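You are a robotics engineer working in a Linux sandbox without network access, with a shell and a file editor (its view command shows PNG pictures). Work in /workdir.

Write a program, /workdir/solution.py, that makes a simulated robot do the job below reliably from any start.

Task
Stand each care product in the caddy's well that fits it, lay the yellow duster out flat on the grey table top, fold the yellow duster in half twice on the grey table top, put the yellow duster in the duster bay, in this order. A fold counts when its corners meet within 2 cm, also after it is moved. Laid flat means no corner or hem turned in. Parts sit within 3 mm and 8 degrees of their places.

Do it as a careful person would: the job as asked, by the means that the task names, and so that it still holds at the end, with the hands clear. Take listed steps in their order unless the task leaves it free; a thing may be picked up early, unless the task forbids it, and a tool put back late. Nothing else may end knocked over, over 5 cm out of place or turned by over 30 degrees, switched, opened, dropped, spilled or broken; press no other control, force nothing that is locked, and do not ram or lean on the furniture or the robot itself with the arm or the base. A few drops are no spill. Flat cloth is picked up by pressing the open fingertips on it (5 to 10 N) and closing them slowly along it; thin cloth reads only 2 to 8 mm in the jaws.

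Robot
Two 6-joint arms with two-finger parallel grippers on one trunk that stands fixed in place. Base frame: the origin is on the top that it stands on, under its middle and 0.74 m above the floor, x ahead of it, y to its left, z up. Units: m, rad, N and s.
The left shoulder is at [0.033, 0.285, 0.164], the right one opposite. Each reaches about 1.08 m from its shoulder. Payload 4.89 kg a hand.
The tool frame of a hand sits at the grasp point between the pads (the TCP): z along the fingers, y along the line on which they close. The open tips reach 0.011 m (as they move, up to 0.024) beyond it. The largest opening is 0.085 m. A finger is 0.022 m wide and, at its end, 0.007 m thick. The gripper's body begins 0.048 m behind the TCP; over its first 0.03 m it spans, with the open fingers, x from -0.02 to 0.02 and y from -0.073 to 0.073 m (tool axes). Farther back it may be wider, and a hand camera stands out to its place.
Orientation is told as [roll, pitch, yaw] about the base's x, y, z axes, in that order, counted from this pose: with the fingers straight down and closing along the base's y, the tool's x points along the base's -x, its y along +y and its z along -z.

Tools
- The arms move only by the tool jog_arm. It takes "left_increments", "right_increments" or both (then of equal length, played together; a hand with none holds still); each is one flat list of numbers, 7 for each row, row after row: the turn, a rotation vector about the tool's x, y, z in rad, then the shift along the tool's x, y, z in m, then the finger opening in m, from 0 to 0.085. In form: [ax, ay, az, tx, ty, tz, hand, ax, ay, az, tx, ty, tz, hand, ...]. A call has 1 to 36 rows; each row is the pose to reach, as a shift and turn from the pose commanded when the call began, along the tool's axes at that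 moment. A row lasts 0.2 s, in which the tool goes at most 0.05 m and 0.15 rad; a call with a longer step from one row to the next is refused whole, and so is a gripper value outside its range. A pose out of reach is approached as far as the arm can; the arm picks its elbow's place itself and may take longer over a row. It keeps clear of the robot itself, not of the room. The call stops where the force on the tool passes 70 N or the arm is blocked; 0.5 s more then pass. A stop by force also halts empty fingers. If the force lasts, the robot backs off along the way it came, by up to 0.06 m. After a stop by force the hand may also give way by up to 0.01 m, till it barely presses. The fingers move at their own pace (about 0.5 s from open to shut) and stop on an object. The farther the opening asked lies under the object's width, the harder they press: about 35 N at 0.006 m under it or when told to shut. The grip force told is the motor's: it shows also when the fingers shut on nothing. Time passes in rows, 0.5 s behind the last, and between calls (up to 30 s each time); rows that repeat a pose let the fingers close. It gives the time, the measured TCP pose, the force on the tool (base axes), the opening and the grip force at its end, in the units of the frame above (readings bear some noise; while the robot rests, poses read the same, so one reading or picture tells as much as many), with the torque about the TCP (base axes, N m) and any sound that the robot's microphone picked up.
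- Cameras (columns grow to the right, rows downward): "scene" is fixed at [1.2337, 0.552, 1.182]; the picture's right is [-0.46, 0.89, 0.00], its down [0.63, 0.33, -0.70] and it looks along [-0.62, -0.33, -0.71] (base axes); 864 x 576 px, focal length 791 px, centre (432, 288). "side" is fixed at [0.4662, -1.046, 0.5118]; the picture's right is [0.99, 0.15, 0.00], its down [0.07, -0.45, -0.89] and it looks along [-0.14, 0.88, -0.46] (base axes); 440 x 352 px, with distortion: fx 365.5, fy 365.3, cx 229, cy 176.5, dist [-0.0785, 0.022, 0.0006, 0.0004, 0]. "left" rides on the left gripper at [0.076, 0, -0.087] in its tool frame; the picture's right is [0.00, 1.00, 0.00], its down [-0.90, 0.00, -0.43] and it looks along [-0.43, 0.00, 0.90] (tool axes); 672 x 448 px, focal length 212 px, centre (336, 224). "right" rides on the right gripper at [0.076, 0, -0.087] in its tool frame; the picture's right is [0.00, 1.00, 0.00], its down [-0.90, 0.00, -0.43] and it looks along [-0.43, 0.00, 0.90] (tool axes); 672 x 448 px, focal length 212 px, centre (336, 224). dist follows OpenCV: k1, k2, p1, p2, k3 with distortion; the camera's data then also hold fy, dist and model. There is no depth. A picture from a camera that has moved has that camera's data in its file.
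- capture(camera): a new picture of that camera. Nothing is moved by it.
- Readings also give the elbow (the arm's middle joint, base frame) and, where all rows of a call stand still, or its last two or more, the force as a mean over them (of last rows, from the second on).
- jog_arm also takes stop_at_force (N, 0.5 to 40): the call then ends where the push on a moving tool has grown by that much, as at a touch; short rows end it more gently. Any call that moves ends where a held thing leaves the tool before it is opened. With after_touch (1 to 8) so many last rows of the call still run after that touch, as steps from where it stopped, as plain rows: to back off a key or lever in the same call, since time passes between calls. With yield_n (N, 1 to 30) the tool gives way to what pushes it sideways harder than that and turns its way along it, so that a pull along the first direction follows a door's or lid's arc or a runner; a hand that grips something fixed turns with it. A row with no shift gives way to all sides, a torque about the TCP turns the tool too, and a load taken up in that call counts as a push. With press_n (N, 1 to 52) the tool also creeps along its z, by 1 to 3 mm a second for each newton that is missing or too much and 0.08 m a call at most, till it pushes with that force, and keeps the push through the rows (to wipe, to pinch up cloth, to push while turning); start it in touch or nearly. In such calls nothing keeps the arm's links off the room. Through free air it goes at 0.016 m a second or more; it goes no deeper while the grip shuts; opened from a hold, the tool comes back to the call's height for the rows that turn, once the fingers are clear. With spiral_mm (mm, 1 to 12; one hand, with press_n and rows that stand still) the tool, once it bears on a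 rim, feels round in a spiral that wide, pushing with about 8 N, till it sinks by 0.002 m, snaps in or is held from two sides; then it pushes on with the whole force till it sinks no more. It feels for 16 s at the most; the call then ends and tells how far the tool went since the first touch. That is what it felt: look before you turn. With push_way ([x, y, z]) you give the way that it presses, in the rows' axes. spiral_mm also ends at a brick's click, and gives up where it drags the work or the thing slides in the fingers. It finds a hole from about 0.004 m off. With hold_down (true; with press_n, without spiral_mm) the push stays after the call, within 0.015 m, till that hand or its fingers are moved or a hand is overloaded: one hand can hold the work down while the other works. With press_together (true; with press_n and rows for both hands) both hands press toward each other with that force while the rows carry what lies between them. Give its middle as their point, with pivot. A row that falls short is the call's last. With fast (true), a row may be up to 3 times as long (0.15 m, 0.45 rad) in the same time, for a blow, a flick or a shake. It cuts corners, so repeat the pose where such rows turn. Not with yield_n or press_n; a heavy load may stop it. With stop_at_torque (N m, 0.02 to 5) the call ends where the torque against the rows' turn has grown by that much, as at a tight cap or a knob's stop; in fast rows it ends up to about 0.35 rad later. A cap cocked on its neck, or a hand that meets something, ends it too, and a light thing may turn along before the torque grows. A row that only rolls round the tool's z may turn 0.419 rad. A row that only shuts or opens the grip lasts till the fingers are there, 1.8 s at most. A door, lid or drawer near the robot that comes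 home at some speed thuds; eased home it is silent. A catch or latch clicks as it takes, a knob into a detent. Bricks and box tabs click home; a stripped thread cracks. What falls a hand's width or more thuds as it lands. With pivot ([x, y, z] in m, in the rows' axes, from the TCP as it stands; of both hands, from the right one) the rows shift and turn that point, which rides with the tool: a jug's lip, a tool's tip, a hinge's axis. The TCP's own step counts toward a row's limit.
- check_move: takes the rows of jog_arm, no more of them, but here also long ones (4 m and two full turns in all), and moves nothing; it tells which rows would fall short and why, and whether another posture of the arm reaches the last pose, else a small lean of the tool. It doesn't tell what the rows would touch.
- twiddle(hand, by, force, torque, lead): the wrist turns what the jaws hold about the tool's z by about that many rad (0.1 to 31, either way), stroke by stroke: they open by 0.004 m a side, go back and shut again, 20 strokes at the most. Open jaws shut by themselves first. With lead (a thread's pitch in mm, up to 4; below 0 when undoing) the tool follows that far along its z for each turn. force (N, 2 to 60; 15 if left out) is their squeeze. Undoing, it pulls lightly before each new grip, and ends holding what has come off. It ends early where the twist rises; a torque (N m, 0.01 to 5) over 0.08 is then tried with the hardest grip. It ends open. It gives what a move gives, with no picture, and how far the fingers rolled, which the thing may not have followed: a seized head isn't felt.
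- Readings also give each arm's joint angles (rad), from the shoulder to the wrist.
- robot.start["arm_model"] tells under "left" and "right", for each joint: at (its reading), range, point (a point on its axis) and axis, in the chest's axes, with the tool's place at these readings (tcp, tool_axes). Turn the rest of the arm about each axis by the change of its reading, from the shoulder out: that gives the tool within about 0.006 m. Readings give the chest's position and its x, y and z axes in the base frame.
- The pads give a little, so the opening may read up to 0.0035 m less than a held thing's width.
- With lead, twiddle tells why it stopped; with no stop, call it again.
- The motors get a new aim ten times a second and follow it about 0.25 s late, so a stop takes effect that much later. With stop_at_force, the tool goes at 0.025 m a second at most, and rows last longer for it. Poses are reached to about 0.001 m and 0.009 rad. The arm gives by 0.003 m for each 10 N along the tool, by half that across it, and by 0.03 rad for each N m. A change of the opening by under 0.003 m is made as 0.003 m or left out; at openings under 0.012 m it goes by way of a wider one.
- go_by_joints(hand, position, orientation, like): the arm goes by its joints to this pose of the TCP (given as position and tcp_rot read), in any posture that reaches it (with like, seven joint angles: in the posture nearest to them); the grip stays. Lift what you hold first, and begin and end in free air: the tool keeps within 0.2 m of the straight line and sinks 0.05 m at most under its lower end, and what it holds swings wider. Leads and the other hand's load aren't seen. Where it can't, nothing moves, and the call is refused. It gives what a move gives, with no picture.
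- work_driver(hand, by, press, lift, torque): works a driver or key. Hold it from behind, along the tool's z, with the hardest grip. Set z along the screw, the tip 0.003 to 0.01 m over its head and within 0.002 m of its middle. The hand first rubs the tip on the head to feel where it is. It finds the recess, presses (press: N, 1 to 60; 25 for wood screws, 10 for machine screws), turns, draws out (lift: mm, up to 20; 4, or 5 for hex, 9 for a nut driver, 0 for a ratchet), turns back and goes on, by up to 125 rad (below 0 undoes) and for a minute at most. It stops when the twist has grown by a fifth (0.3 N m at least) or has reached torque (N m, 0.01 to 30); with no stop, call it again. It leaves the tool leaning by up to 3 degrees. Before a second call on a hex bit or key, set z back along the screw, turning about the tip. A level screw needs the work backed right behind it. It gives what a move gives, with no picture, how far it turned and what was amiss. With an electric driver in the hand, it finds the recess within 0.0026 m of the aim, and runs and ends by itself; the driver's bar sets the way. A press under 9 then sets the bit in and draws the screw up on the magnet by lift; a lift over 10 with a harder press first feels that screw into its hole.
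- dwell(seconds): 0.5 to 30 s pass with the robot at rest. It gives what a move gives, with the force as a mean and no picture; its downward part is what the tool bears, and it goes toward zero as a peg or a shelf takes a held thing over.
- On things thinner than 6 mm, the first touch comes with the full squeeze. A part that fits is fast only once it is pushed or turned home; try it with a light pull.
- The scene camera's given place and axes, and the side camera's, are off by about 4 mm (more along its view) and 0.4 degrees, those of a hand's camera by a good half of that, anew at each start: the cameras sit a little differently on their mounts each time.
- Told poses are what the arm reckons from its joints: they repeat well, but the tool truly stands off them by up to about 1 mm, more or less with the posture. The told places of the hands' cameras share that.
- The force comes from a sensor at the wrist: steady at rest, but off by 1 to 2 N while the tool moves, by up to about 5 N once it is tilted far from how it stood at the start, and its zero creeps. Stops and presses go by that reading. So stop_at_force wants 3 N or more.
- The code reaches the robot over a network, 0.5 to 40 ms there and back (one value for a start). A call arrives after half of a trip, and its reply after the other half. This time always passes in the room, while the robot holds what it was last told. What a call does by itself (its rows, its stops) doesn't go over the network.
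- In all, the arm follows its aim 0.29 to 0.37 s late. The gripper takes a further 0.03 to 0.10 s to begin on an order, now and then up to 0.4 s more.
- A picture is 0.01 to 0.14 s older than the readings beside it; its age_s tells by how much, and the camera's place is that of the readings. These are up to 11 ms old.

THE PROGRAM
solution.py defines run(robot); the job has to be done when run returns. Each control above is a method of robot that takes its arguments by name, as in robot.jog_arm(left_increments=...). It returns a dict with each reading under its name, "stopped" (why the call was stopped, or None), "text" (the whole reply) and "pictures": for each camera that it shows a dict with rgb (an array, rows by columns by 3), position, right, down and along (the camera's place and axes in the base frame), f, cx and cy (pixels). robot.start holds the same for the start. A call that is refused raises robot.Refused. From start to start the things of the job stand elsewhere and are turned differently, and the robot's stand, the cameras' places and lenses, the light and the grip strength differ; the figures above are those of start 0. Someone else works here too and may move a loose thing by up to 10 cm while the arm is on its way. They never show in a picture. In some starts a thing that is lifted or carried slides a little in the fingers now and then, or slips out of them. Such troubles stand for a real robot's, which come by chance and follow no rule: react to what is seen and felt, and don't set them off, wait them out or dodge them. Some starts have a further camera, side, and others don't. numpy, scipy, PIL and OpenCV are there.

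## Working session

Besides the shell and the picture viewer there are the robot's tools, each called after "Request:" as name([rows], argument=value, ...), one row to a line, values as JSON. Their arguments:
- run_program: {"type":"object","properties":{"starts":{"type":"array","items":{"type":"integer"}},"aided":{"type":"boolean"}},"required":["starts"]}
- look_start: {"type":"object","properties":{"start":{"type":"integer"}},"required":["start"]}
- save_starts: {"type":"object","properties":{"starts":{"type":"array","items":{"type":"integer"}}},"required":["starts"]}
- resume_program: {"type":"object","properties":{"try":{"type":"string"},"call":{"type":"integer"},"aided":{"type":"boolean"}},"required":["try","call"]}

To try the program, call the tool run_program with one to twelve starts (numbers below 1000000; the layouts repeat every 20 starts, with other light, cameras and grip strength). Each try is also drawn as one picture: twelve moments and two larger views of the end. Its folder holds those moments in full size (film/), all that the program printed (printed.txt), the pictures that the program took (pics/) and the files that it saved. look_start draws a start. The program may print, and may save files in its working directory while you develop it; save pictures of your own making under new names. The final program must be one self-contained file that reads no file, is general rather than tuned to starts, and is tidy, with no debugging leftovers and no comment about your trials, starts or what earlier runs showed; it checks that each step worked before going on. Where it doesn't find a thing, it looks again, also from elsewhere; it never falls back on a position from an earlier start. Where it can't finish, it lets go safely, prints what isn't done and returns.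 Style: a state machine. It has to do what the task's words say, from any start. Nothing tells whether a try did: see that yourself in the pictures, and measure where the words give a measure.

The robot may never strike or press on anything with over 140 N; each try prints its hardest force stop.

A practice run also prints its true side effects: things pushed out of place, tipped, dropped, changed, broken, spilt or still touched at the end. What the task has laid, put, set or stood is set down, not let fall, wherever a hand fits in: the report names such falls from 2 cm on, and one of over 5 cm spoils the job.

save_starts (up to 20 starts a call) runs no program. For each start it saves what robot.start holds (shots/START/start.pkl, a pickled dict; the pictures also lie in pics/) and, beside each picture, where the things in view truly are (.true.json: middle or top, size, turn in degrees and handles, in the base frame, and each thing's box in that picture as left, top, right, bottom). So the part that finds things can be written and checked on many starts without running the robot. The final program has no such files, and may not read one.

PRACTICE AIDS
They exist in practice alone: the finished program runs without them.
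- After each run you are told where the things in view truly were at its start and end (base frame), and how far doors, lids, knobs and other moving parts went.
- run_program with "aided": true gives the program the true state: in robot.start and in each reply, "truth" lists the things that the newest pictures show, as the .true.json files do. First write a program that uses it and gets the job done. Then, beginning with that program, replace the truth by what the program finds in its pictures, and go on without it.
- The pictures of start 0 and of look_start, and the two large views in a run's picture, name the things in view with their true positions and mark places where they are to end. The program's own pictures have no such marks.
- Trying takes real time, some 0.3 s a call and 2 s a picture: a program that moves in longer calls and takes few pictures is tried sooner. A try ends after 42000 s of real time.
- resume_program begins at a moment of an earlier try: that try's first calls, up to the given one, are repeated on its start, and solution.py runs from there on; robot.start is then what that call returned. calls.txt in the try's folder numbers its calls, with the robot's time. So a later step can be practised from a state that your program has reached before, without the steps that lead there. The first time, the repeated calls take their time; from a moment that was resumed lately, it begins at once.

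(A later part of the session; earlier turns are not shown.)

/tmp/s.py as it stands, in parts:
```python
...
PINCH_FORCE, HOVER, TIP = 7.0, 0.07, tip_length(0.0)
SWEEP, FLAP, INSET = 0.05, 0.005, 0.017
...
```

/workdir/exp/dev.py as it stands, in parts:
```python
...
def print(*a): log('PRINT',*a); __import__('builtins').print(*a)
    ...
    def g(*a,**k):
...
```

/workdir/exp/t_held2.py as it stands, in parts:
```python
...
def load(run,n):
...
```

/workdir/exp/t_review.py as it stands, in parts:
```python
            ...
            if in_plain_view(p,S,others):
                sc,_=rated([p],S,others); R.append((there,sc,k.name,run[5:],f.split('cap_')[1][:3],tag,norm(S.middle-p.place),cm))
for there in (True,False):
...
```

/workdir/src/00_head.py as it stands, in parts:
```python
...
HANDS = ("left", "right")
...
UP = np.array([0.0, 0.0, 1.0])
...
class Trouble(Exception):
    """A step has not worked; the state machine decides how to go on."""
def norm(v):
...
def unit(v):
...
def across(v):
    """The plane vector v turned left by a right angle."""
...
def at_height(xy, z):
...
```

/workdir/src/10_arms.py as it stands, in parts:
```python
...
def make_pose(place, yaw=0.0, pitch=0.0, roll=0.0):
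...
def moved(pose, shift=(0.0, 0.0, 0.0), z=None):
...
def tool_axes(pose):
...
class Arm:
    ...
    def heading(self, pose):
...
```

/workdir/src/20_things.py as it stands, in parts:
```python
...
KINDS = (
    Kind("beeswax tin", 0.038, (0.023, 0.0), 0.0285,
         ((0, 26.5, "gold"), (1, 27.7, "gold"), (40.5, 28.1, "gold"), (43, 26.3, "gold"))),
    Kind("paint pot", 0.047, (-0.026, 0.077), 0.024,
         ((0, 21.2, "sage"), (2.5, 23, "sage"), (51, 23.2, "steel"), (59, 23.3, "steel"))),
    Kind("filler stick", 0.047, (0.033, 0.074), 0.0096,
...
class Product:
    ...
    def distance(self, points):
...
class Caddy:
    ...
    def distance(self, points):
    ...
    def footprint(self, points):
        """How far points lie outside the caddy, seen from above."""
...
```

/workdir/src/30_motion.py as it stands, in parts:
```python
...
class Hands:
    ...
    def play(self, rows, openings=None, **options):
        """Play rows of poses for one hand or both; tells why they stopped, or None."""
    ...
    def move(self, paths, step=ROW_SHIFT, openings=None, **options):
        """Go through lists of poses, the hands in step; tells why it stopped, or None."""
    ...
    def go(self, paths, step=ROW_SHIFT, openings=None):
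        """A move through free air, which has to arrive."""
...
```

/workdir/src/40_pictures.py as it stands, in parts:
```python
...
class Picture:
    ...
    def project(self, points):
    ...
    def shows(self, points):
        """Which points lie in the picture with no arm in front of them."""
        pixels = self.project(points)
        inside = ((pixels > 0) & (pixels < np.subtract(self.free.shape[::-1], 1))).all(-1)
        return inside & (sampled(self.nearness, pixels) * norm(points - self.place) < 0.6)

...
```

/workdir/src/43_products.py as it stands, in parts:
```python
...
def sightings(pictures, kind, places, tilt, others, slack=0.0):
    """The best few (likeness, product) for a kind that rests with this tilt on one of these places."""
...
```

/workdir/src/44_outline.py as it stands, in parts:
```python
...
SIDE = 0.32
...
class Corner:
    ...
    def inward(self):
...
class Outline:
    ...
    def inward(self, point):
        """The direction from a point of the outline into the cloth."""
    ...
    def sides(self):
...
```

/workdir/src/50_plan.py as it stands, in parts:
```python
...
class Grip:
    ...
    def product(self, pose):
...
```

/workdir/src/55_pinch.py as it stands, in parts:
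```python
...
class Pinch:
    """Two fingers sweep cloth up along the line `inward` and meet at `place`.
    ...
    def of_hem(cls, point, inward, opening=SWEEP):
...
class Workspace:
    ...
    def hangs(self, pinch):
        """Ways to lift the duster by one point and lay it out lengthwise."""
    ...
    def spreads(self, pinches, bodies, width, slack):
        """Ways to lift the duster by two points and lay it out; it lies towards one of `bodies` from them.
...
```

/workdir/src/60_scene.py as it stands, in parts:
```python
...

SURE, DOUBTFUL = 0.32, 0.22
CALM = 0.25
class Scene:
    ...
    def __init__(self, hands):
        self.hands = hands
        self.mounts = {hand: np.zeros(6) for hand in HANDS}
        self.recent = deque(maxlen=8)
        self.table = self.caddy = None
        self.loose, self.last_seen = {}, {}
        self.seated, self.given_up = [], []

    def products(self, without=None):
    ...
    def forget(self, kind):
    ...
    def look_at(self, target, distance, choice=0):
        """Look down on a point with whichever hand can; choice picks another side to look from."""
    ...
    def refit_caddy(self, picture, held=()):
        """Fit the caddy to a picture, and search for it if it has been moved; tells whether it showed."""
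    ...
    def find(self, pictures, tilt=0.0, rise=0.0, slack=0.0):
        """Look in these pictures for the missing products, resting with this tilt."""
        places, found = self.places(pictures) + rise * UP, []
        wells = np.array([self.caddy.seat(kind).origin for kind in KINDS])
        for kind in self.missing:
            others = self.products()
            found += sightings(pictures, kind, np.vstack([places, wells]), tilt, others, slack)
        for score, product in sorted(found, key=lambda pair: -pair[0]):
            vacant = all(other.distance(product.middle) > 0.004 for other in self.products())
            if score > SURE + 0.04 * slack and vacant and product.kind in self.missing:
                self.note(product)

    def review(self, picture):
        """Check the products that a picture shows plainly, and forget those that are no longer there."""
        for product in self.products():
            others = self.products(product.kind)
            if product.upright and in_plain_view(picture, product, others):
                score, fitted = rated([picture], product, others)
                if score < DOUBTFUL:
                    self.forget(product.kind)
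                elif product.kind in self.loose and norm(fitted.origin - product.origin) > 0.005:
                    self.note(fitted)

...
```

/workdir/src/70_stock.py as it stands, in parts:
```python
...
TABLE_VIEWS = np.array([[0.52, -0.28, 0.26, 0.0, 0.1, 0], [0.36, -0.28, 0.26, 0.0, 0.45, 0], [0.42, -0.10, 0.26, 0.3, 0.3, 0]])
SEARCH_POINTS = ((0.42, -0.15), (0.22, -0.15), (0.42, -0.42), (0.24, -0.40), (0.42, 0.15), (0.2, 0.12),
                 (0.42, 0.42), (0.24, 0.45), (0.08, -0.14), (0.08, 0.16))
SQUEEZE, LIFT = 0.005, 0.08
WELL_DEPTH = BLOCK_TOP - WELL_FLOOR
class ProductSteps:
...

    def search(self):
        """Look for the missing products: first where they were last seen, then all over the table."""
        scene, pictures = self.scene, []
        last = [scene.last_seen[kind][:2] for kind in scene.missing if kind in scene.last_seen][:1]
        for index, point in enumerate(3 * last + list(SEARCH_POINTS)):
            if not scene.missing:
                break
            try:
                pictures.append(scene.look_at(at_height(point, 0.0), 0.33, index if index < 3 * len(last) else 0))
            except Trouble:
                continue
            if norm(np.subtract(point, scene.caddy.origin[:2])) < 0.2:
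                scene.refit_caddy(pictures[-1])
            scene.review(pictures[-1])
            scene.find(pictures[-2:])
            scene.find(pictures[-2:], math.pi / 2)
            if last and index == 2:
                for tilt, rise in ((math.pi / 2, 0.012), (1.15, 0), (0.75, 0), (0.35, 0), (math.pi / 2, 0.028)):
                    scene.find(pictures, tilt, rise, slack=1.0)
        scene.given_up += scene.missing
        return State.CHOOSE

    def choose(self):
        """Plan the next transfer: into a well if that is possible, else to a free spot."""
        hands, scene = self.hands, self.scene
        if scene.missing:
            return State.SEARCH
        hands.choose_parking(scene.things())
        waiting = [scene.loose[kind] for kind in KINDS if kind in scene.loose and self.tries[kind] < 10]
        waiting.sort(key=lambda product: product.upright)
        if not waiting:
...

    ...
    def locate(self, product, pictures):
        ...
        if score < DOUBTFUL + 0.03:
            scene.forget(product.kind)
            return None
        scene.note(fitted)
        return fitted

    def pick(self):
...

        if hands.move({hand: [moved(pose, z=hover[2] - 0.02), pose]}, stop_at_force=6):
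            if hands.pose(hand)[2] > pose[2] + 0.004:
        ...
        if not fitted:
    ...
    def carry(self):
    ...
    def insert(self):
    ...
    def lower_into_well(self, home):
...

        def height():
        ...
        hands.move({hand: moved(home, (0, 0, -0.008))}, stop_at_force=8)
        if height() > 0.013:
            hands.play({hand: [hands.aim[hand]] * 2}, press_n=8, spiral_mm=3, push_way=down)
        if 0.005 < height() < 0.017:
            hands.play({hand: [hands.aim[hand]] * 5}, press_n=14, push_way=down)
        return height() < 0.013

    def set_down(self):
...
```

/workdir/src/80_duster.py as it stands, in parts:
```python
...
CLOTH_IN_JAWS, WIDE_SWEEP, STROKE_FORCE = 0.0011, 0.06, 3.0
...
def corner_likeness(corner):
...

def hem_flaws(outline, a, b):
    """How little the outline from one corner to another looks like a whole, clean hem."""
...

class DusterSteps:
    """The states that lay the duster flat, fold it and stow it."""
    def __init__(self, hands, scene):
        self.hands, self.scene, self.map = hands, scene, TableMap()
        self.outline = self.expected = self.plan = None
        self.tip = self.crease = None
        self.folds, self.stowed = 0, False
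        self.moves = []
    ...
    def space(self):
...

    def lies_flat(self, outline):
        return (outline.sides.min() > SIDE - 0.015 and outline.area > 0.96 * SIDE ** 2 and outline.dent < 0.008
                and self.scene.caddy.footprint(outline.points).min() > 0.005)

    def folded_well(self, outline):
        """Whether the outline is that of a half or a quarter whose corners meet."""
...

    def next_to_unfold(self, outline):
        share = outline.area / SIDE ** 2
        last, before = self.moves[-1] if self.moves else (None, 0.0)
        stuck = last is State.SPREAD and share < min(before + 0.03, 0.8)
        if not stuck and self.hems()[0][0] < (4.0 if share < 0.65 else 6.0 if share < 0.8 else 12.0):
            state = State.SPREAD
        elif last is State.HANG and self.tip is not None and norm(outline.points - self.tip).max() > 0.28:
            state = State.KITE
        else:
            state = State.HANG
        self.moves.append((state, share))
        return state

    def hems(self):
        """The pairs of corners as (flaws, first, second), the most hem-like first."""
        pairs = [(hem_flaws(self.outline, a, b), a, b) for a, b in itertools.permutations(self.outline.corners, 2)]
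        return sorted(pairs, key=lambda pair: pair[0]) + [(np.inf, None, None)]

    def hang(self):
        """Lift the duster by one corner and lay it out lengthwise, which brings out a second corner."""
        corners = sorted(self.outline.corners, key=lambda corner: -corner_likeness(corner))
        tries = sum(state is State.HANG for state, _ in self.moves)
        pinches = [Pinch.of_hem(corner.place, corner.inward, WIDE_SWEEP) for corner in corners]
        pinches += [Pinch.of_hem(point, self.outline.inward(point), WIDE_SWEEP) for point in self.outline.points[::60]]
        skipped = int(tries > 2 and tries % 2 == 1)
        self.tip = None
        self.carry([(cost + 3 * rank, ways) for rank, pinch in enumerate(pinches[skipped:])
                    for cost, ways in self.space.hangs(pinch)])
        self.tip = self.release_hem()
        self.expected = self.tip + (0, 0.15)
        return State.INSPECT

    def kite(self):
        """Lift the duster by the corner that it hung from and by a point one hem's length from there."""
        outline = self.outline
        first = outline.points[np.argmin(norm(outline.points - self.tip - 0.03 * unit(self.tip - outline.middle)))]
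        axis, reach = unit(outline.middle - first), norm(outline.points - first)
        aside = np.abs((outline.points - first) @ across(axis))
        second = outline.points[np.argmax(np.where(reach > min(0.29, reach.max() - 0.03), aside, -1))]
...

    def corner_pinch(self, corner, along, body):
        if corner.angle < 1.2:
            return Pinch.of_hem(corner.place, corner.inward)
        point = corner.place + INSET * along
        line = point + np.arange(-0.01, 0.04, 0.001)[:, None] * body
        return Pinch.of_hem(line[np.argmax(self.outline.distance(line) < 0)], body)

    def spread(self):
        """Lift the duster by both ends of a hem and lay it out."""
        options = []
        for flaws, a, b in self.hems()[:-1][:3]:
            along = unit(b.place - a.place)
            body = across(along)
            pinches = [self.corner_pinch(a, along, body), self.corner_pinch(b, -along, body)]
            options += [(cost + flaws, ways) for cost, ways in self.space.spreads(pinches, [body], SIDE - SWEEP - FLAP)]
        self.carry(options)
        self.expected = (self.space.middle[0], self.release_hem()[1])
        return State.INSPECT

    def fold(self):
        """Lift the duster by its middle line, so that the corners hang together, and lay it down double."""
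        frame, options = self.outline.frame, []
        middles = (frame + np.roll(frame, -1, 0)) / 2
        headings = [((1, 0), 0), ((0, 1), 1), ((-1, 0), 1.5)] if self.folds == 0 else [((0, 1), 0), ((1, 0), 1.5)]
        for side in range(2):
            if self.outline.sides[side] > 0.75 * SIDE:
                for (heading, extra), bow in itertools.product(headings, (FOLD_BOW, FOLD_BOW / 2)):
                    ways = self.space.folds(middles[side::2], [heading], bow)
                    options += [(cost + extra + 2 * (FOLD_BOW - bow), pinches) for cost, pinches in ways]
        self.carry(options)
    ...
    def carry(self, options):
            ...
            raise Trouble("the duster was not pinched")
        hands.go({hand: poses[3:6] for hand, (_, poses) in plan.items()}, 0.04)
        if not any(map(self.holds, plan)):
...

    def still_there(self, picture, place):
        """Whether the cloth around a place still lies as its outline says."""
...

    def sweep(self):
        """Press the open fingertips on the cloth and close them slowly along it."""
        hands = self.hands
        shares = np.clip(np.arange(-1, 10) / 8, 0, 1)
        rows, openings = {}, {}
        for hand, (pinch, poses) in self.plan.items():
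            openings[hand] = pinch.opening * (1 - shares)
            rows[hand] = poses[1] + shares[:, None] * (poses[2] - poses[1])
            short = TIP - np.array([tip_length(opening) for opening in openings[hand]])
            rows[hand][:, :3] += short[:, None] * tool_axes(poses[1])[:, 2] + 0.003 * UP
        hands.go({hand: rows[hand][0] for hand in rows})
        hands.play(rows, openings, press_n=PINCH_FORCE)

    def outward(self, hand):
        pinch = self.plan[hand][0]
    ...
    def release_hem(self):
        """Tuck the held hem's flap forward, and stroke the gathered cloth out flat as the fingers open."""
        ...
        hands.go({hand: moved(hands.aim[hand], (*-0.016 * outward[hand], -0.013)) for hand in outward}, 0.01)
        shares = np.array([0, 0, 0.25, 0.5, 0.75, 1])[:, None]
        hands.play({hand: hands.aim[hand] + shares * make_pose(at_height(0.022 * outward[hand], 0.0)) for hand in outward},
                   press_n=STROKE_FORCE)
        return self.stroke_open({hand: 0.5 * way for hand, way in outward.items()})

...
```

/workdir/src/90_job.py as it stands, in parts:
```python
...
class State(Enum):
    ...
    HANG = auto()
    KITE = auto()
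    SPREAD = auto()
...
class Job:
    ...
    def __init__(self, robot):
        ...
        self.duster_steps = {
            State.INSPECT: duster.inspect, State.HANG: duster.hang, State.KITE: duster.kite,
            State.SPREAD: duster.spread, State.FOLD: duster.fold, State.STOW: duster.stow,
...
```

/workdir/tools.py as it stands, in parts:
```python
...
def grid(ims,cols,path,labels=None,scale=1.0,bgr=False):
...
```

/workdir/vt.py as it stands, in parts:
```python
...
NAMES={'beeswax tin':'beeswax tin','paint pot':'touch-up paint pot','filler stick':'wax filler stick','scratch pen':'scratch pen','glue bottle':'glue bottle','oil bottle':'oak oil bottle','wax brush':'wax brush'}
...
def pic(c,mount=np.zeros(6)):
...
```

```bash
cd /workdir; sed -i 's/sc,_=rated(\[p\],S,others); R.append((there,sc,/F,met=fit_product([p],S,others); sc=product_likeness([p],F)[0]*math.sqrt(met); X.append((there,KINDS.index(k),sc,met,norm(F.origin-S.origin))); R.append((there,sc,/; s/^R=\[\]/R=[];X=[]/' exp/t_review.py; cat >> exp/t_review.py <<'EOF'
X=np.array(X,float); np.save('/tmp/review.npy',X)
for there in (1,0):
    for i,k in enumerate(KINDS):
        x=X[(X[:,0]==there)&(X[:,1]==i)]
        if len(x): print('MET',there,k.name,np.percentile(x[:,3],[0,5,50,95,100]),'shift',np.percentile(x[:,4]*1000,[50,95,100]))
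EOF
python3 exp/t_review.py 008 | grep MET; sed -n 29,120p runs/008_start6/log.txt | grep -v "  jog" | cut -c1-190
```

```text
MET 1 beeswax tin [0.48 0.57 0.68 0.76 0.85] shift [1.18 2.5  3.03]
MET 1 paint pot [0.51 0.58 0.72 0.88 0.93] shift [0.89 1.65 2.  ]
MET 1 filler stick [0.32 0.47 0.57 0.69 0.75] shift [0.98 1.77 2.28]
MET 1 scratch pen [0.6  0.62 0.69 0.74 0.78] shift [0.77 1.58 2.27]
MET 1 glue bottle [0.54 0.57 0.71 0.84 0.93] shift [0.85 2.97 4.09]
MET 1 oil bottle [0.52 0.59 0.7  0.77 0.79] shift [0.93 2.05 3.5 ]
MET 1 wax brush [0.54 0.56 0.67 0.79 0.86] shift [0.78 1.8  1.86]
MET 0 paint pot [0.13 0.13 0.27 0.38 0.38] shift [2.23 4.64 4.91]
MET 0 filler stick [0.18 0.19 0.26 0.42 0.43] shift [1.99 5.72 7.24]
MET 0 scratch pen [0.14 0.19 0.26 0.44 0.54] shift [1.94 5.13 6.49]
MET 0 glue bottle [0.14 0.16 0.24 0.33 0.34] shift [1.94 5.3  6.71]
MET 0 oil bottle [0.07 0.11 0.18 0.31 0.36] shift [1.8  6.76 9.27]
MET 0 wax brush [0.12 0.14 0.21 0.29 0.34] shift [1.66 3.79 4.13]
[34.7 c19]   note 0.0s glue bottle@[0.4597, -0.422, 0.0002] y-0.00 t-0.00 true [[0.46, -0.42, 0.044], [0.0, 0.088], 0]
[34.7 c19]   find 5.5s [] missing [paint pot]
[34.7 c19] STATE SEARCH
[45.4 c21]   cap 11 right search
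[45.4 c21]   review 0.1s missing [paint pot]
[45.4 c21]   find 0.2s [] missing [paint pot]
[45.4 c21]   find 1.4s [1.5708] missing [paint pot]
[49.1 c23]   cap 12 right search
[49.1 c23]   review 0.1s missing [paint pot]
[49.1 c23]   note 0.0s paint pot@[0.1327, -0.1207, 0.0] y-0.00 t0.00 true [[0.146, -0.545, 0.03], [0.0, 0.059], 0]
[49.1 c23]   find 0.5s [] missing []
[49.1 c23]   find 0.0s [1.5708] missing []
[49.1 c23] STATE CHOOSE
[49.1 c23]   plan_transfer 0.3s beeswax tin [1.2426, right, 0.0, [0.4749, -0.5192, 0.0478, 0.0, -0.0, 0.0], [0.3026, 0.2297, 0.0537, 0.2601, 0.0, 0.0]]
[49.1 c23] STATE PICK
[53.1 c25]   cap 13 right pick
[53.1 c25]   note 0.0s beeswax tin@[0.4762, -0.5185, 0.0] y0.00 t-0.00 true [[0.476, -0.518, 0.022], [0.0, 0.043], 0]
[53.1 c25]   locate 0.0s beeswax tin@[0.4749, -0.5192, 0.0001] y0.00 t-0.00 -> beeswax tin@[0.4762, -0.5185, 0.0] y0.00 t-0.00
[55.7 c27]   cap 14 right pick
[55.7 c27]   note 0.0s beeswax tin@[0.4761, -0.5185, -0.0003] y-0.00 t-0.00 true [[0.476, -0.518, 0.022], [0.0, 0.043], 0]
[55.7 c27]   locate 0.1s beeswax tin@[0.4762, -0.5185, 0.0] y0.00 t-0.00 -> beeswax tin@[0.4761, -0.5185, -0.0003] y-0.00 t-0.00
[57.1 c28] STATE CARRY
[62.9 c30] STATE INSERT
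[62.9 c31]   cap 15 right insert
[62.9 c31]   fit_held 0.0s 0.9184 beeswax tin@[0.3025, 0.2302, 0.1235] y0.26 t0.01 true [[0.302, 0.23, 0.146], [0.124, 0.167], 0]
[62.9 c31]   refit_caddy 0.1s True [0.2793, 0.23, 0.0] -0.002
[64.3 c33]   cap 16 right insert
[64.3 c33]   fit_held 0.2s 0.8272 beeswax tin@[0.3022, 0.2293, 0.0552] y0.26 t0.00 true [[0.302, 0.229, 0.077], [0.055, 0.099], 1]
[64.3 c33]   refit_caddy 0.1s True [0.2794, 0.2299, 0.0] -0.0019
[69.2 c36]   note 0.0s beeswax tin@[0.3024, 0.2299, 0.006] y-0.00 t0.00 true [[0.302, 0.23, 0.028], [0.006, 0.049], 0]
[70.5 c38]   cap 17 right insert
[70.5 c38]   refit_caddy 0.1s True [0.2793, 0.2298, 0.0] -0.002
[70.5 c38] STATE CHOOSE
[70.5 c38]   plan_transfer 0.4s paint pot [1.1462, left, 0.0, [0.1327, -0.1207, 0.0586, 0.7854, 0.0, 0.0], [0.2535, 0.3069, 0.0646, -0.5256, 0.0, 0.0]]
[70.5 c38] STATE PICK
[76.5 c40]   cap 18 left pick
[76.5 c40]   review 0.1s missing [paint pot]
[76.5 c40]   locate 0.0s paint pot@[0.1327, -0.1207, 0.0] y-0.00 t0.00 -> None
[76.5 c40]   note 0.0s paint pot@[0.1076, -0.1304, -0.0003] y0.00 t0.00 true [[0.146, -0.545, 0.03], [0.0, 0.059], 0]
[76.5 c40]   find 0.3s [] missing []
[76.5 c40] STATE CHOOSE
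[76.5 c40]   plan_transfer 0.3s paint pot [1.0746, left, -0.2, [0.1059, -0.1288, 0.058, -0.7854, -0.2, 0.0], [0.2523, 0.3049, 0.0644, 1.0452, -0.2, 0.0]]
[76.5 c40] STATE PICK
[82.1 c42]   cap 19 left pick
[82.1 c42]   review 0.1s missing [paint pot]
[82.1 c42]   locate 0.0s paint pot@[0.1076, -0.1304, -0.0003] y0.00 t0.00 -> None
[82.1 c42]   find 0.3s [] missing [paint pot]
[82.1 c42] STATE CHOOSE
[82.1 c42] STATE SEARCH
[87.9 c44]   cap 20 right search
[87.9 c44]   review 0.1s missing [paint pot]
[87.9 c44]   find 0.3s [] missing [paint pot]
[87.9 c44]   find 1.9s [1.5708] missing [paint pot]
[92.1 c46]   cap 21 right search
[92.1 c46]   review 0.1s missing [paint pot]
[92.1 c46]   find 0.6s [] missing [paint pot]
[92.1 c46]   find 3.4s [1.5708] missing [paint pot]
[98.4 c48]   cap 22 right search
[98.4 c48]   review 0.1s missing [paint pot]
[98.4 c48]   find 0.6s [] missing [paint pot]
[98.4 c48]   find 3.1s [1.5708] missing [paint pot]
[98.4 c48]   find 5.1s [1.5708, 0.012] missing [paint pot]
[98.4 c48]   find 5.4s [1.15, 0] missing [paint pot]
[98.4 c48]   find 5.7s [0.75, 0] missing [paint pot]
[98.4 c48]   find 6.5s [0.35, 0] missing [paint pot]
[98.4 c48]   find 5.0s [1.5708, 0.028] missing [paint pot]
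[132.0 c50]   cap 23 right search
[132.0 c50]   review 0.1s missing [paint pot]
[132.0 c50]   find 0.6s [] missing [paint pot]
[132.0 c50]   find 3.8s [1.5708] missing [paint pot]
[139.4 c52]   cap 24 right search
[139.4 c52]   review 0.1s missing [paint pot]
[139.4 c52]   note 0.0s paint pot@[0.1327, -0.1206, 0.0] y-0.00 t0.00 true [[0.146, -0.545, 0.03], [0.0, 0.059], 0]
```

```bash
cd /workdir; cat > /tmp/a.py <<'EOF'
import sys; sys.path.insert(0,'/workdir'); sys.path.insert(0,'/workdir/exp')
from vt import *
import json
from t_held2 import load
ims=[];lab=[]
for f in sorted(glob.glob('runs/008_start6/cap_*.pkl'))[:50]:
    n=int(f.split('cap_')[1][:3]); c=load('008_start6',n)
    if c['cam']=='scene' or c['tag'] not in('survey','search'): continue
    p=pic(c,c['mount']); u=p.project(np.array([.146,-.545,.03]))
    if 0<u[0]<672 and 0<u[1]<448 and len(ims)<6 and (not lab or n not in (21,22,23,29,30,31)):
        im=c['rgb'].copy(); im[p.free<.5]//=2; cv2.circle(im,tuple(u.astype(int)),25,(255,0,0),1); ims.append(im); lab.append(str(n))
tools.grid(ims,3,'v/g.png',lab,.7)
P=[]
for k in range(20):
    T={t['name']:t for f in glob.glob(f'/workdir/shots/{k}/**/*.true.json',recursive=True) for t in json.load(open(f))['things']}
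    P+=[T[n]['centre'][:2] for n in NAMES.values() if n in T]
P=np.array(P); print(len(P),P.min(0),P.max(0)); print(P[P[:,0]<.24])
EOF
python3 /tmp/a.py
```

```text
140 [ 0.06 -0.55] [ 0.56 -0.04]
[[ 0.23 -0.35]
 [ 0.13 -0.26]
 [ 0.23 -0.2 ]
 [ 0.18 -0.35]
 [ 0.15 -0.29]
 [ 0.23 -0.35]
 [ 0.12 -0.18]
 [ 0.2  -0.11]
 [ 0.15 -0.55]
 [ 0.16 -0.16]
 [ 0.24 -0.31]
 [ 0.18 -0.28]
 [ 0.23 -0.22]
 [ 0.2  -0.36]
 [ 0.14 -0.31]
 [ 0.17 -0.22]
 [ 0.23 -0.24]
 [ 0.22 -0.37]
 [ 0.13 -0.17]
 [ 0.19 -0.16]
 [ 0.19 -0.21]
 [ 0.06 -0.24]
 [ 0.18 -0.2 ]
 [ 0.21 -0.25]
 [ 0.17 -0.28]
 [ 0.19 -0.22]
 [ 0.21 -0.39]
 [ 0.17 -0.14]
 [ 0.15 -0.2 ]
 [ 0.14 -0.26]
 [ 0.12 -0.18]
 [ 0.2  -0.29]]
```

View /workdir/v/g.png

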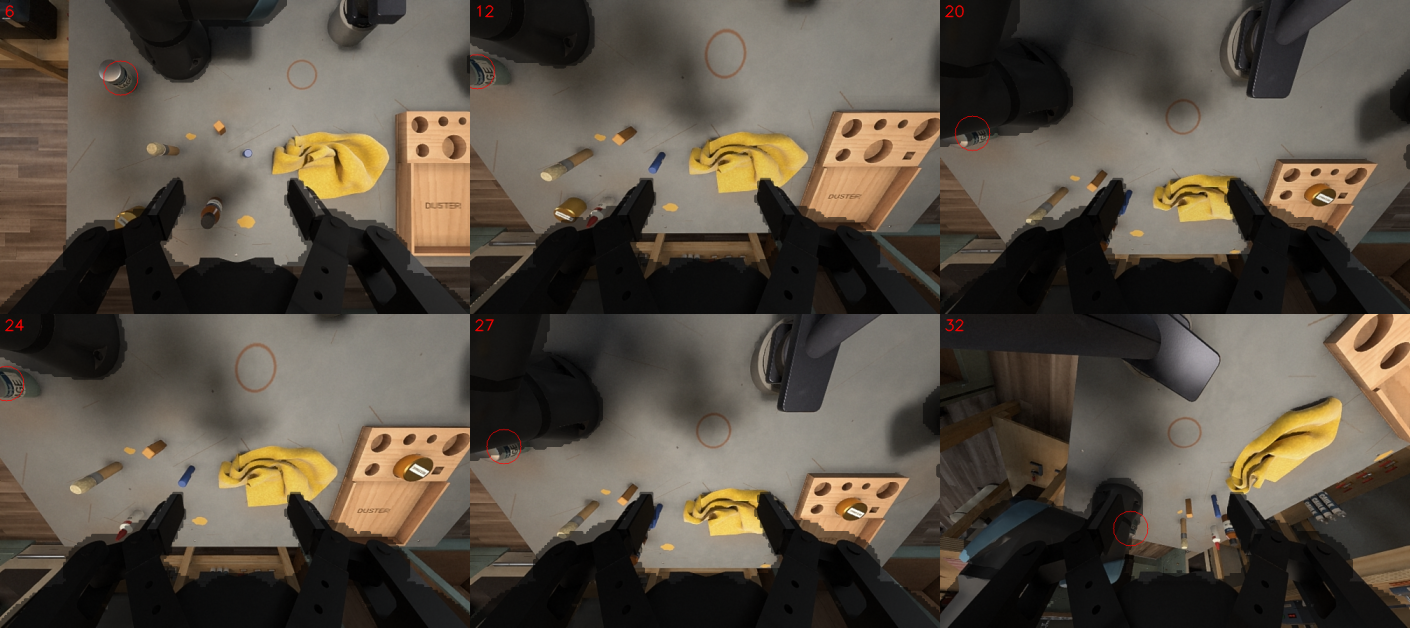

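```bash
cd /workdir; python3 - <<'EOF'
def sub(p,pairs):
    s=open(p).read()
    for a,b in pairs:
        assert s.count(a)==1,(p,a,s.count(a))
        s=s.replace(a,b)
    open(p,'w').write(s)
def between(p,a,b,new):
    s=open(p).read(); i=s.index(a); j=s.index(b,i); open(p,'w').write(s[:i]+new+s[j:])
sub('src/40_pictures.py',[("norm(points - self.place) < 0.6)","norm(points - self.place) < 0.9)")])
sub('src/60_scene.py',[
("SURE, DOUBTFUL = 0.32, 0.22","SURE, DOUBTFUL, GONE = 0.32, 0.22, 0.12"),
("        self.seated, self.given_up = [], []\n","        self.seated, self.given_up, self.mistaken = [], [], []\n"),
("""            others = self.products()
            found += sightings(pictures, kind, np.vstack([places, wells]), tilt, others, slack)
""","""            for score, product in sightings(pictures, kind, np.vstack([places, wells]), tilt, self.products(), slack):
                mistakes = sum(old.kind == kind and norm(old.middle - product.middle) < 0.02 for old in self.mistaken)
                found.append((score - 0.06 * mistakes, product))
"""),
("                if score < DOUBTFUL:\n","                if score < (GONE if product.kind in self.seated else DOUBTFUL):\n"),
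])
between('src/70_stock.py','SEARCH_POINTS = ','SQUEEZE, LIFT','''SEARCH_POINTS = ((0.42, -0.15), (0.24, -0.42), (0.22, -0.15), (0.42, -0.42), (0.42, 0.15), (0.2, 0.12),
                 (0.42, 0.42), (0.24, 0.45), (0.08, -0.14), (0.08, 0.16), (0.16, -0.56))
ODD_RESTS = ((math.pi / 2, 0.012), (1.15, 0), (0.75, 0), (0.35, 0), (math.pi / 2, 0.028))
''')
between('src/70_stock.py','    def search(self):','    def choose(self):','''    def search(self):
        """Look for the missing products: where they were last seen, then all over the table, then from other sides."""
        scene, pictures = self.scene, []
        lost = [kind for kind in scene.missing if kind in scene.last_seen][:1]
        views = [(scene.last_seen[kind][:2], side, side == 2 and self.tries[kind, "touched"])
                 for kind in lost for side in range(3)]
        views += [(point, side, side) for side in range(2) for point in SEARCH_POINTS]
        for point, side, thorough in views:
            if not scene.missing:
                break
            try:
                pictures.append(scene.look_at(at_height(point, 0.0), 0.33, side))
            except Trouble:
                continue
            if norm(np.subtract(point, scene.caddy.origin[:2])) < 0.2:
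                scene.refit_caddy(pictures[-1])
            scene.review(pictures[-1])
            scene.find(pictures[-2:])
            scene.find(pictures[-2:], math.pi / 2)
            for tilt, rise in ODD_RESTS if thorough else ():
                scene.find(pictures[-3:], tilt, rise, slack=1.0)
        scene.given_up += scene.missing
        return State.CHOOSE

''')
sub('src/70_stock.py',[
("""            scene.forget(product.kind)
            return None
""","""            scene.forget(product.kind)
            scene.mistaken.append(product)
            return None
"""),
("""        if hands.move({hand: [moved(pose, z=hover[2] - 0.02), pose]}""","""        self.tries[kind, "touched"] += 1
        if hands.move({hand: [moved(pose, z=hover[2] - 0.02), pose]}"""),
("        if height() > 0.013:\n","        if height() > 0.011:\n"),
("        return height() < 0.013\n","        return height() < 0.012\n"),
])
sub('src/60_scene.py',[("""        places, found = self.places(pictures) + rise * UP, []
""","""        if not self.missing:
            return
        places, found = self.places(pictures) + rise * UP, []
""")])

# ---- duster
p='src/80_duster.py'
between(p,'def hem_flaws','class DusterSteps','''def hem_flaws(outline, a, b, heading):
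    """How little the line from one corner to another looks like a whole hem with the cloth on its left.

    Corners that trailed behind when the cloth was laid towards `heading` are the likeliest true ones.
    """
    span, aside = norm(b.place - a.place), (outline.points - a.place) @ across(unit(b.place - a.place))
    if not 0.18 < span < 0.40 or aside.max() < -aside.min():
        return np.inf
    ahead = outline.points @ heading
    less, more = sorted((ahead.max() - corner.place @ heading) / max(np.ptp(ahead), 0.01) for corner in (a, b))
    return (max(span - SIDE - 0.01, 0) / 0.005 + max(SIDE - span, 0) / 0.1 - aside.min() / 0.07
            + 0.85 * sum(abs(corner.angle - math.pi / 2) for corner in (a, b)) - 2 * more - 0.65 * less)


''')
sub(p,[("        self.tip = self.crease = None\n","        self.heading, self.crease = np.zeros(2), None\n")])
between(p,'    def lies_flat','    def folded_well','''    def lies_flat(self, outline):
        return (outline.sides.min() > SIDE - 0.003 and outline.area > SIDE ** 2 and outline.dent < 0.009
                and self.scene.caddy.footprint(outline.points).min() > 0.005)

''')
between(p,'    def next_to_unfold','    def corner_pinch','''    def next_to_unfold(self, outline):
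        """Hang the duster by a corner, open it by both ends, then spread it until that leads no further."""
        share = outline.area / SIDE ** 2
        since = len(list(itertools.takewhile(lambda state: state is not State.HANG, reversed(self.moves))))
        if self.moves and not since and np.ptp(outline.points @ self.heading) > 0.3:
            return State.OPEN_OUT
        patience = 3 if share < 0.6 else 5 if share < 0.85 else 10
        flaws = min((flaws for flaws, _, _ in self.hems()), default=np.inf)
        return State.SPREAD if since < patience and flaws < (2.0 if self.heading.any() and since else 0.5) else State.HANG

    def hems(self):
        """The pairs of corners that may be the ends of a hem, as (flaws, first, second), the likeliest first."""
        pairs = [(hem_flaws(self.outline, a, b, self.heading), a, b)
                 for a, b in itertools.permutations(self.outline.corners, 2)]
        return sorted((pair for pair in pairs if np.isfinite(pair[0])), key=lambda pair: pair[0])

    def hang(self):
        """Lift the duster by one corner and lay it out lengthwise, which brings out the opposite corner."""
        corners = sorted(self.outline.corners, key=lambda corner: -corner_likeness(corner))
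        tries = self.moves.count(State.HANG)
        pinches = [Pinch.of_hem(corner.place, corner.inward, WIDE_SWEEP) for corner in corners]
        pinches += [Pinch.of_hem(point, self.outline.inward(point), WIDE_SWEEP) for point in self.outline.points[::60]]
        skipped = int(tries > 2 and tries % 2 == 1)
        return self.unfold(State.HANG, [(cost + 3 * rank, ways) for rank, pinch in enumerate(pinches[skipped:])
                                        for cost, ways in self.space.hangs(pinch)])

    def open_out(self):
        """Lift the drawn-out duster by both its ends and lay it out sideways, which brings out a third corner."""
        outline = self.outline
        first = outline.points[np.argmax(outline.points @ self.heading)]
        second = outline.points[np.argmax(norm(outline.points - first))]
        axis = unit(second - first)
        pinches = [Pinch.of_hem(point, unit(outline.inward(point) + way * axis), WIDE_SWEEP)
                   for point, way in ((first, 1), (second, -1))]
        ways = self.space.spreads(pinches, (across(axis), -across(axis)), math.sqrt(2) * SIDE, slack=True)
        return self.unfold(State.OPEN_OUT, list(ways))

''')
between(p,'    def corner_pinch','    def fold(self):','''    def corner_pinch(self, corner, along, body):
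        """Pinch square to the hem beside a corner, or straight into the corner if there is no cloth for that."""
        line = corner.place + INSET * along + np.arange(-0.01, 0.04, 0.001)[:, None] * body
        pinch = Pinch.of_hem(line[np.argmax(self.outline.distance(line) < 0)], body)
        if corner.angle < 1.2 or self.outline.distance(np.linspace(line[-1], pinch.place, 3)).max() > -0.008:
            return Pinch.of_hem(corner.place, self.outline.inward(corner.place))
        return pinch

    def spread(self):
        """Lift the duster by both ends of a hem and lay it out."""
        options, rumpled = [], self.outline.area < 0.9 * SIDE ** 2
        for flaws, a, b in self.hems()[:4]:
            along = unit(b.place - a.place)
            body = across(along)
            pinches = [self.corner_pinch(a, along, body), self.corner_pinch(b, -along, body)]
            slack = rumpled or norm(b.place - a.place) < SIDE - 0.01
            ways = self.space.spreads(pinches, [body], SIDE + 0.06 * rumpled, slack)
            options += [(cost + 3 * flaws, led) for cost, led in ways]
        return self.unfold(State.SPREAD, options)

    def unfold(self, move, options):
        self.moves.append(move)
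        self.carry(options)
        pinch, _ = next(iter(self.plan.values()))
        self.heading = unit(pinch.way[-1, :2] - pinch.way[-2, :2])
        self.expected = self.release_hem() - 0.11 * self.heading
        return State.INSPECT

''')
between(p,'        hands.go({hand: poses[3:6]','    def still_there','''        hands.go({hand: poses[3:LIFTED] for hand, (_, poses) in plan.items()}, 0.04)
        if not all(map(self.holds, plan)):
            raise Trouble("the duster has slipped")
        self.lay(self.draw_taut())

    def draw_taut(self):
        """Part the hands as far as planned or until the cloth is taut; gives what each lacks of the plan."""
        hands, plan = self.hands, self.plan
        lacking = {hand: np.zeros(3) for hand in plan}
        if len(plan) == 2:
            now, then = (plan["left"][1][index, :3] - plan["right"][1][index, :3] for index in (LIFTED - 1, LIFTED))
            half = np.array([1, -1])[:, None] * (then - now) / 2
            goals = {hand: moved(hands.aim[hand], shift) for hand, shift in zip(HANDS, half)}
            if norm(then - now) > 0.002 and hands.move(goals, 0.003, stop_at_force=4):
                lacking = {hand: (goals[hand] - hands.aim[hand])[:3] + 0.003 * unit(shift)
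                           for hand, shift in zip(HANDS, half)}
        return lacking

    def lay(self, lacking):
        self.hands.go({hand: moved(poses[LIFTED:], -lacking[hand]) for hand, (_, poses) in self.plan.items()}, 0.028)
        if not all(map(self.holds, self.plan)):
            raise Trouble("the duster has slipped")

''')
between(p,'    def sweep(self):','    def outward','''    def sweep(self):
        """Press the open fingertips on the cloth and close them slowly along it."""
        rows, openings, options = {}, {}, {}
        for hand, (pinch, poses) in self.plan.items():
            rows[hand], openings[hand] = pinch.sweep(poses[1, 3])
            if pinch.step:
                options["push_way"] = (-UP @ tool_axes(rows[hand][0])).tolist()
        self.hands.go({hand: rows[hand][0] for hand in rows})
        self.hands.play(rows, openings, press_n=PINCH_FORCE, **options)

''')
sub(p,[("""        shares = np.array([0, 0, 0.25, 0.5, 0.75, 1])[:, None]
        hands.play({hand: hands.aim[hand] + shares * make_pose(at_height(0.022 * outward[hand], 0.0)) for hand in outward},
                   press_n=STROKE_FORCE)
""","""        shares, common = np.array([0, 0, 0.25, 0.5, 0.75, 1]), np.mean(list(outward.values()), 0)
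        hands.play({hand: [moved(hands.aim[hand], share * (0.016 * way + 0.006 * common)) for share in shares]
                    for hand, way in outward.items()}, press_n=STROKE_FORCE)
"""),
("""        self.plan = None
        hands.rise(0.14)""","""            self.heading = np.zeros(2)
        self.plan = None
        hands.rise(0.14)"""),
])
sub('src/90_job.py',[("    KITE = auto()","    OPEN_OUT = auto()"),("State.KITE: duster.kite","State.OPEN_OUT: duster.open_out")])
EOF
sed -n 1,125p src/80_duster.py
```

```text
# ---------------------------------------------------------------- the steps for the duster

CLOTH_IN_JAWS, WIDE_SWEEP, STROKE_FORCE = 0.0011, 0.06, 3.0
VIEW_DISTANCES = (0.48, 0.40, 0.32)


def corner_likeness(corner):
    return min(corner.lengths.min(), 0.06) + 0.2 * min(corner.lengths.max(), 0.12) - 0.15 * abs(corner.angle - math.pi / 2)


def hem_flaws(outline, a, b, heading):
    """How little the line from one corner to another looks like a whole hem with the cloth on its left.

    Corners that trailed behind when the cloth was laid towards `heading` are the likeliest true ones.
    """
    span, aside = norm(b.place - a.place), (outline.points - a.place) @ across(unit(b.place - a.place))
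    if not 0.18 < span < 0.40 or aside.max() < -aside.min():
        return np.inf
    ahead = outline.points @ heading
    less, more = sorted((ahead.max() - corner.place @ heading) / max(np.ptp(ahead), 0.01) for corner in (a, b))
    return (max(span - SIDE - 0.01, 0) / 0.005 + max(SIDE - span, 0) / 0.1 - aside.min() / 0.07
            + 0.85 * sum(abs(corner.angle - math.pi / 2) for corner in (a, b)) - 2 * more - 0.65 * less)


class DusterSteps:
    """The states that lay the duster flat, fold it and stow it."""

    def __init__(self, hands, scene):
        self.hands, self.scene, self.map = hands, scene, TableMap()
        self.outline = self.expected = self.plan = None
        self.heading, self.crease = np.zeros(2), None
        self.folds, self.stowed = 0, False
        self.moves = []

    @property
    def space(self):
        return Workspace(self.scene.table, self.scene.caddy)

    def find(self):
        """Look down on the duster until all of it is in view."""
        scene = self.scene
        places = [self.space.middle if self.expected is None else self.expected]
        places += [np.array(point) for point in ((0.36, -0.2), (0.36, 0.15), (0.40, 0.42), (0.36, -0.45))]
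        distance, best = VIEW_DISTANCES[self.folds], None
        for _ in range(6):
            place = places.pop(0)
            picture = scene.look_at(at_height(np.maximum(place, (0.3, -0.45)), 0.0), distance)
            outline, distance = self.map.outline(picture, scene.caddy), VIEW_DISTANCES[0]
            if outline and outline.cut < 0.01 and norm(outline.middle - place) < 0.1:
                return outline
            if outline and best is None:
                places.insert(0, outline.middle)
            elif outline or not places:
                return outline or best
            best = outline or best
        return best

    def inspect(self):
        """See how the duster lies, and choose what to do with it next."""
        self.hands.choose_parking(self.scene.things())
        outline = self.outline = self.find()
        if outline is None:
            raise Trouble("the duster was not found")
        self.expected = outline.middle
        if self.folds and not self.folded_well(outline):
            self.folds = 0
        if self.folds == 2:
            self.stowed = self.in_bay(outline)
            return State.FINISH if self.stowed else State.STOW
        if self.folds == 1 or self.lies_flat(outline):
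            return State.FOLD
        return self.next_to_unfold(outline)

    def lies_flat(self, outline):
        return (outline.sides.min() > SIDE - 0.003 and outline.area > SIDE ** 2 and outline.dent < 0.009
                and self.scene.caddy.footprint(outline.points).min() > 0.005)

    def folded_well(self, outline):
        """Whether the outline is that of a half or a quarter whose corners meet."""
        wanted = SIDE / 2 * np.array([1, 1, 2, 2] if self.folds == 1 else [1, 1, 1, 1])
        off = np.sort(outline.sides) - wanted
        return -0.025 < off.min() and off.max() < 0.018 and outline.dent < 0.016

    def in_bay(self, outline):
        caddy = self.scene.caddy
        local = (at_height(outline.points, 0.0) - caddy.origin) @ caddy.axes
        return bool((np.abs(local[:, :2] - BAY_MIDDLE) < BAY_HALF).all())

    def next_to_unfold(self, outline):
        """Hang the duster by a corner, open it by both ends, then spread it until that leads no further."""
        share = outline.area / SIDE ** 2
        since = len(list(itertools.takewhile(lambda state: state is not State.HANG, reversed(self.moves))))
        if self.moves and not since and np.ptp(outline.points @ self.heading) > 0.3:
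            return State.OPEN_OUT
        patience = 3 if share < 0.6 else 5 if share < 0.85 else 10
        flaws = min((flaws for flaws, _, _ in self.hems()), default=np.inf)
        return State.SPREAD if since < patience and flaws < (2.0 if self.heading.any() and since else 0.5) else State.HANG

    def hems(self):
        """The pairs of corners that may be the ends of a hem, as (flaws, first, second), the likeliest first."""
        pairs = [(hem_flaws(self.outline, a, b, self.heading), a, b)
                 for a, b in itertools.permutations(self.outline.corners, 2)]
        return sorted((pair for pair in pairs if np.isfinite(pair[0])), key=lambda pair: pair[0])

    def hang(self):
        """Lift the duster by one corner and lay it out lengthwise, which brings out the opposite corner."""
        corners = sorted(self.outline.corners, key=lambda corner: -corner_likeness(corner))
        tries = self.moves.count(State.HANG)
        pinches = [Pinch.of_hem(corner.place, corner.inward, WIDE_SWEEP) for corner in corners]
        pinches += [Pinch.of_hem(point, self.outline.inward(point), WIDE_SWEEP) for point in self.outline.points[::60]]
        skipped = int(tries > 2 and tries % 2 == 1)
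        return self.unfold(State.HANG, [(cost + 3 * rank, ways) for rank, pinch in enumerate(pinches[skipped:])
                                        for cost, ways in self.space.hangs(pinch)])

    def open_out(self):
        """Lift the drawn-out duster by both its ends and lay it out sideways, which brings out a third corner."""
        outline = self.outline
        first = outline.points[np.argmax(outline.points @ self.heading)]
        second = outline.points[np.argmax(norm(outline.points - first))]
        axis = unit(second - first)
        pinches = [Pinch.of_hem(point, unit(outline.inward(point) + way * axis), WIDE_SWEEP)
                   for point, way in ((first, 1), (second, -1))]
        ways = self.space.spreads(pinches, (across(axis), -across(axis)), math.sqrt(2) * SIDE, slack=True)
        return self.unfold(State.OPEN_OUT, list(ways))
```

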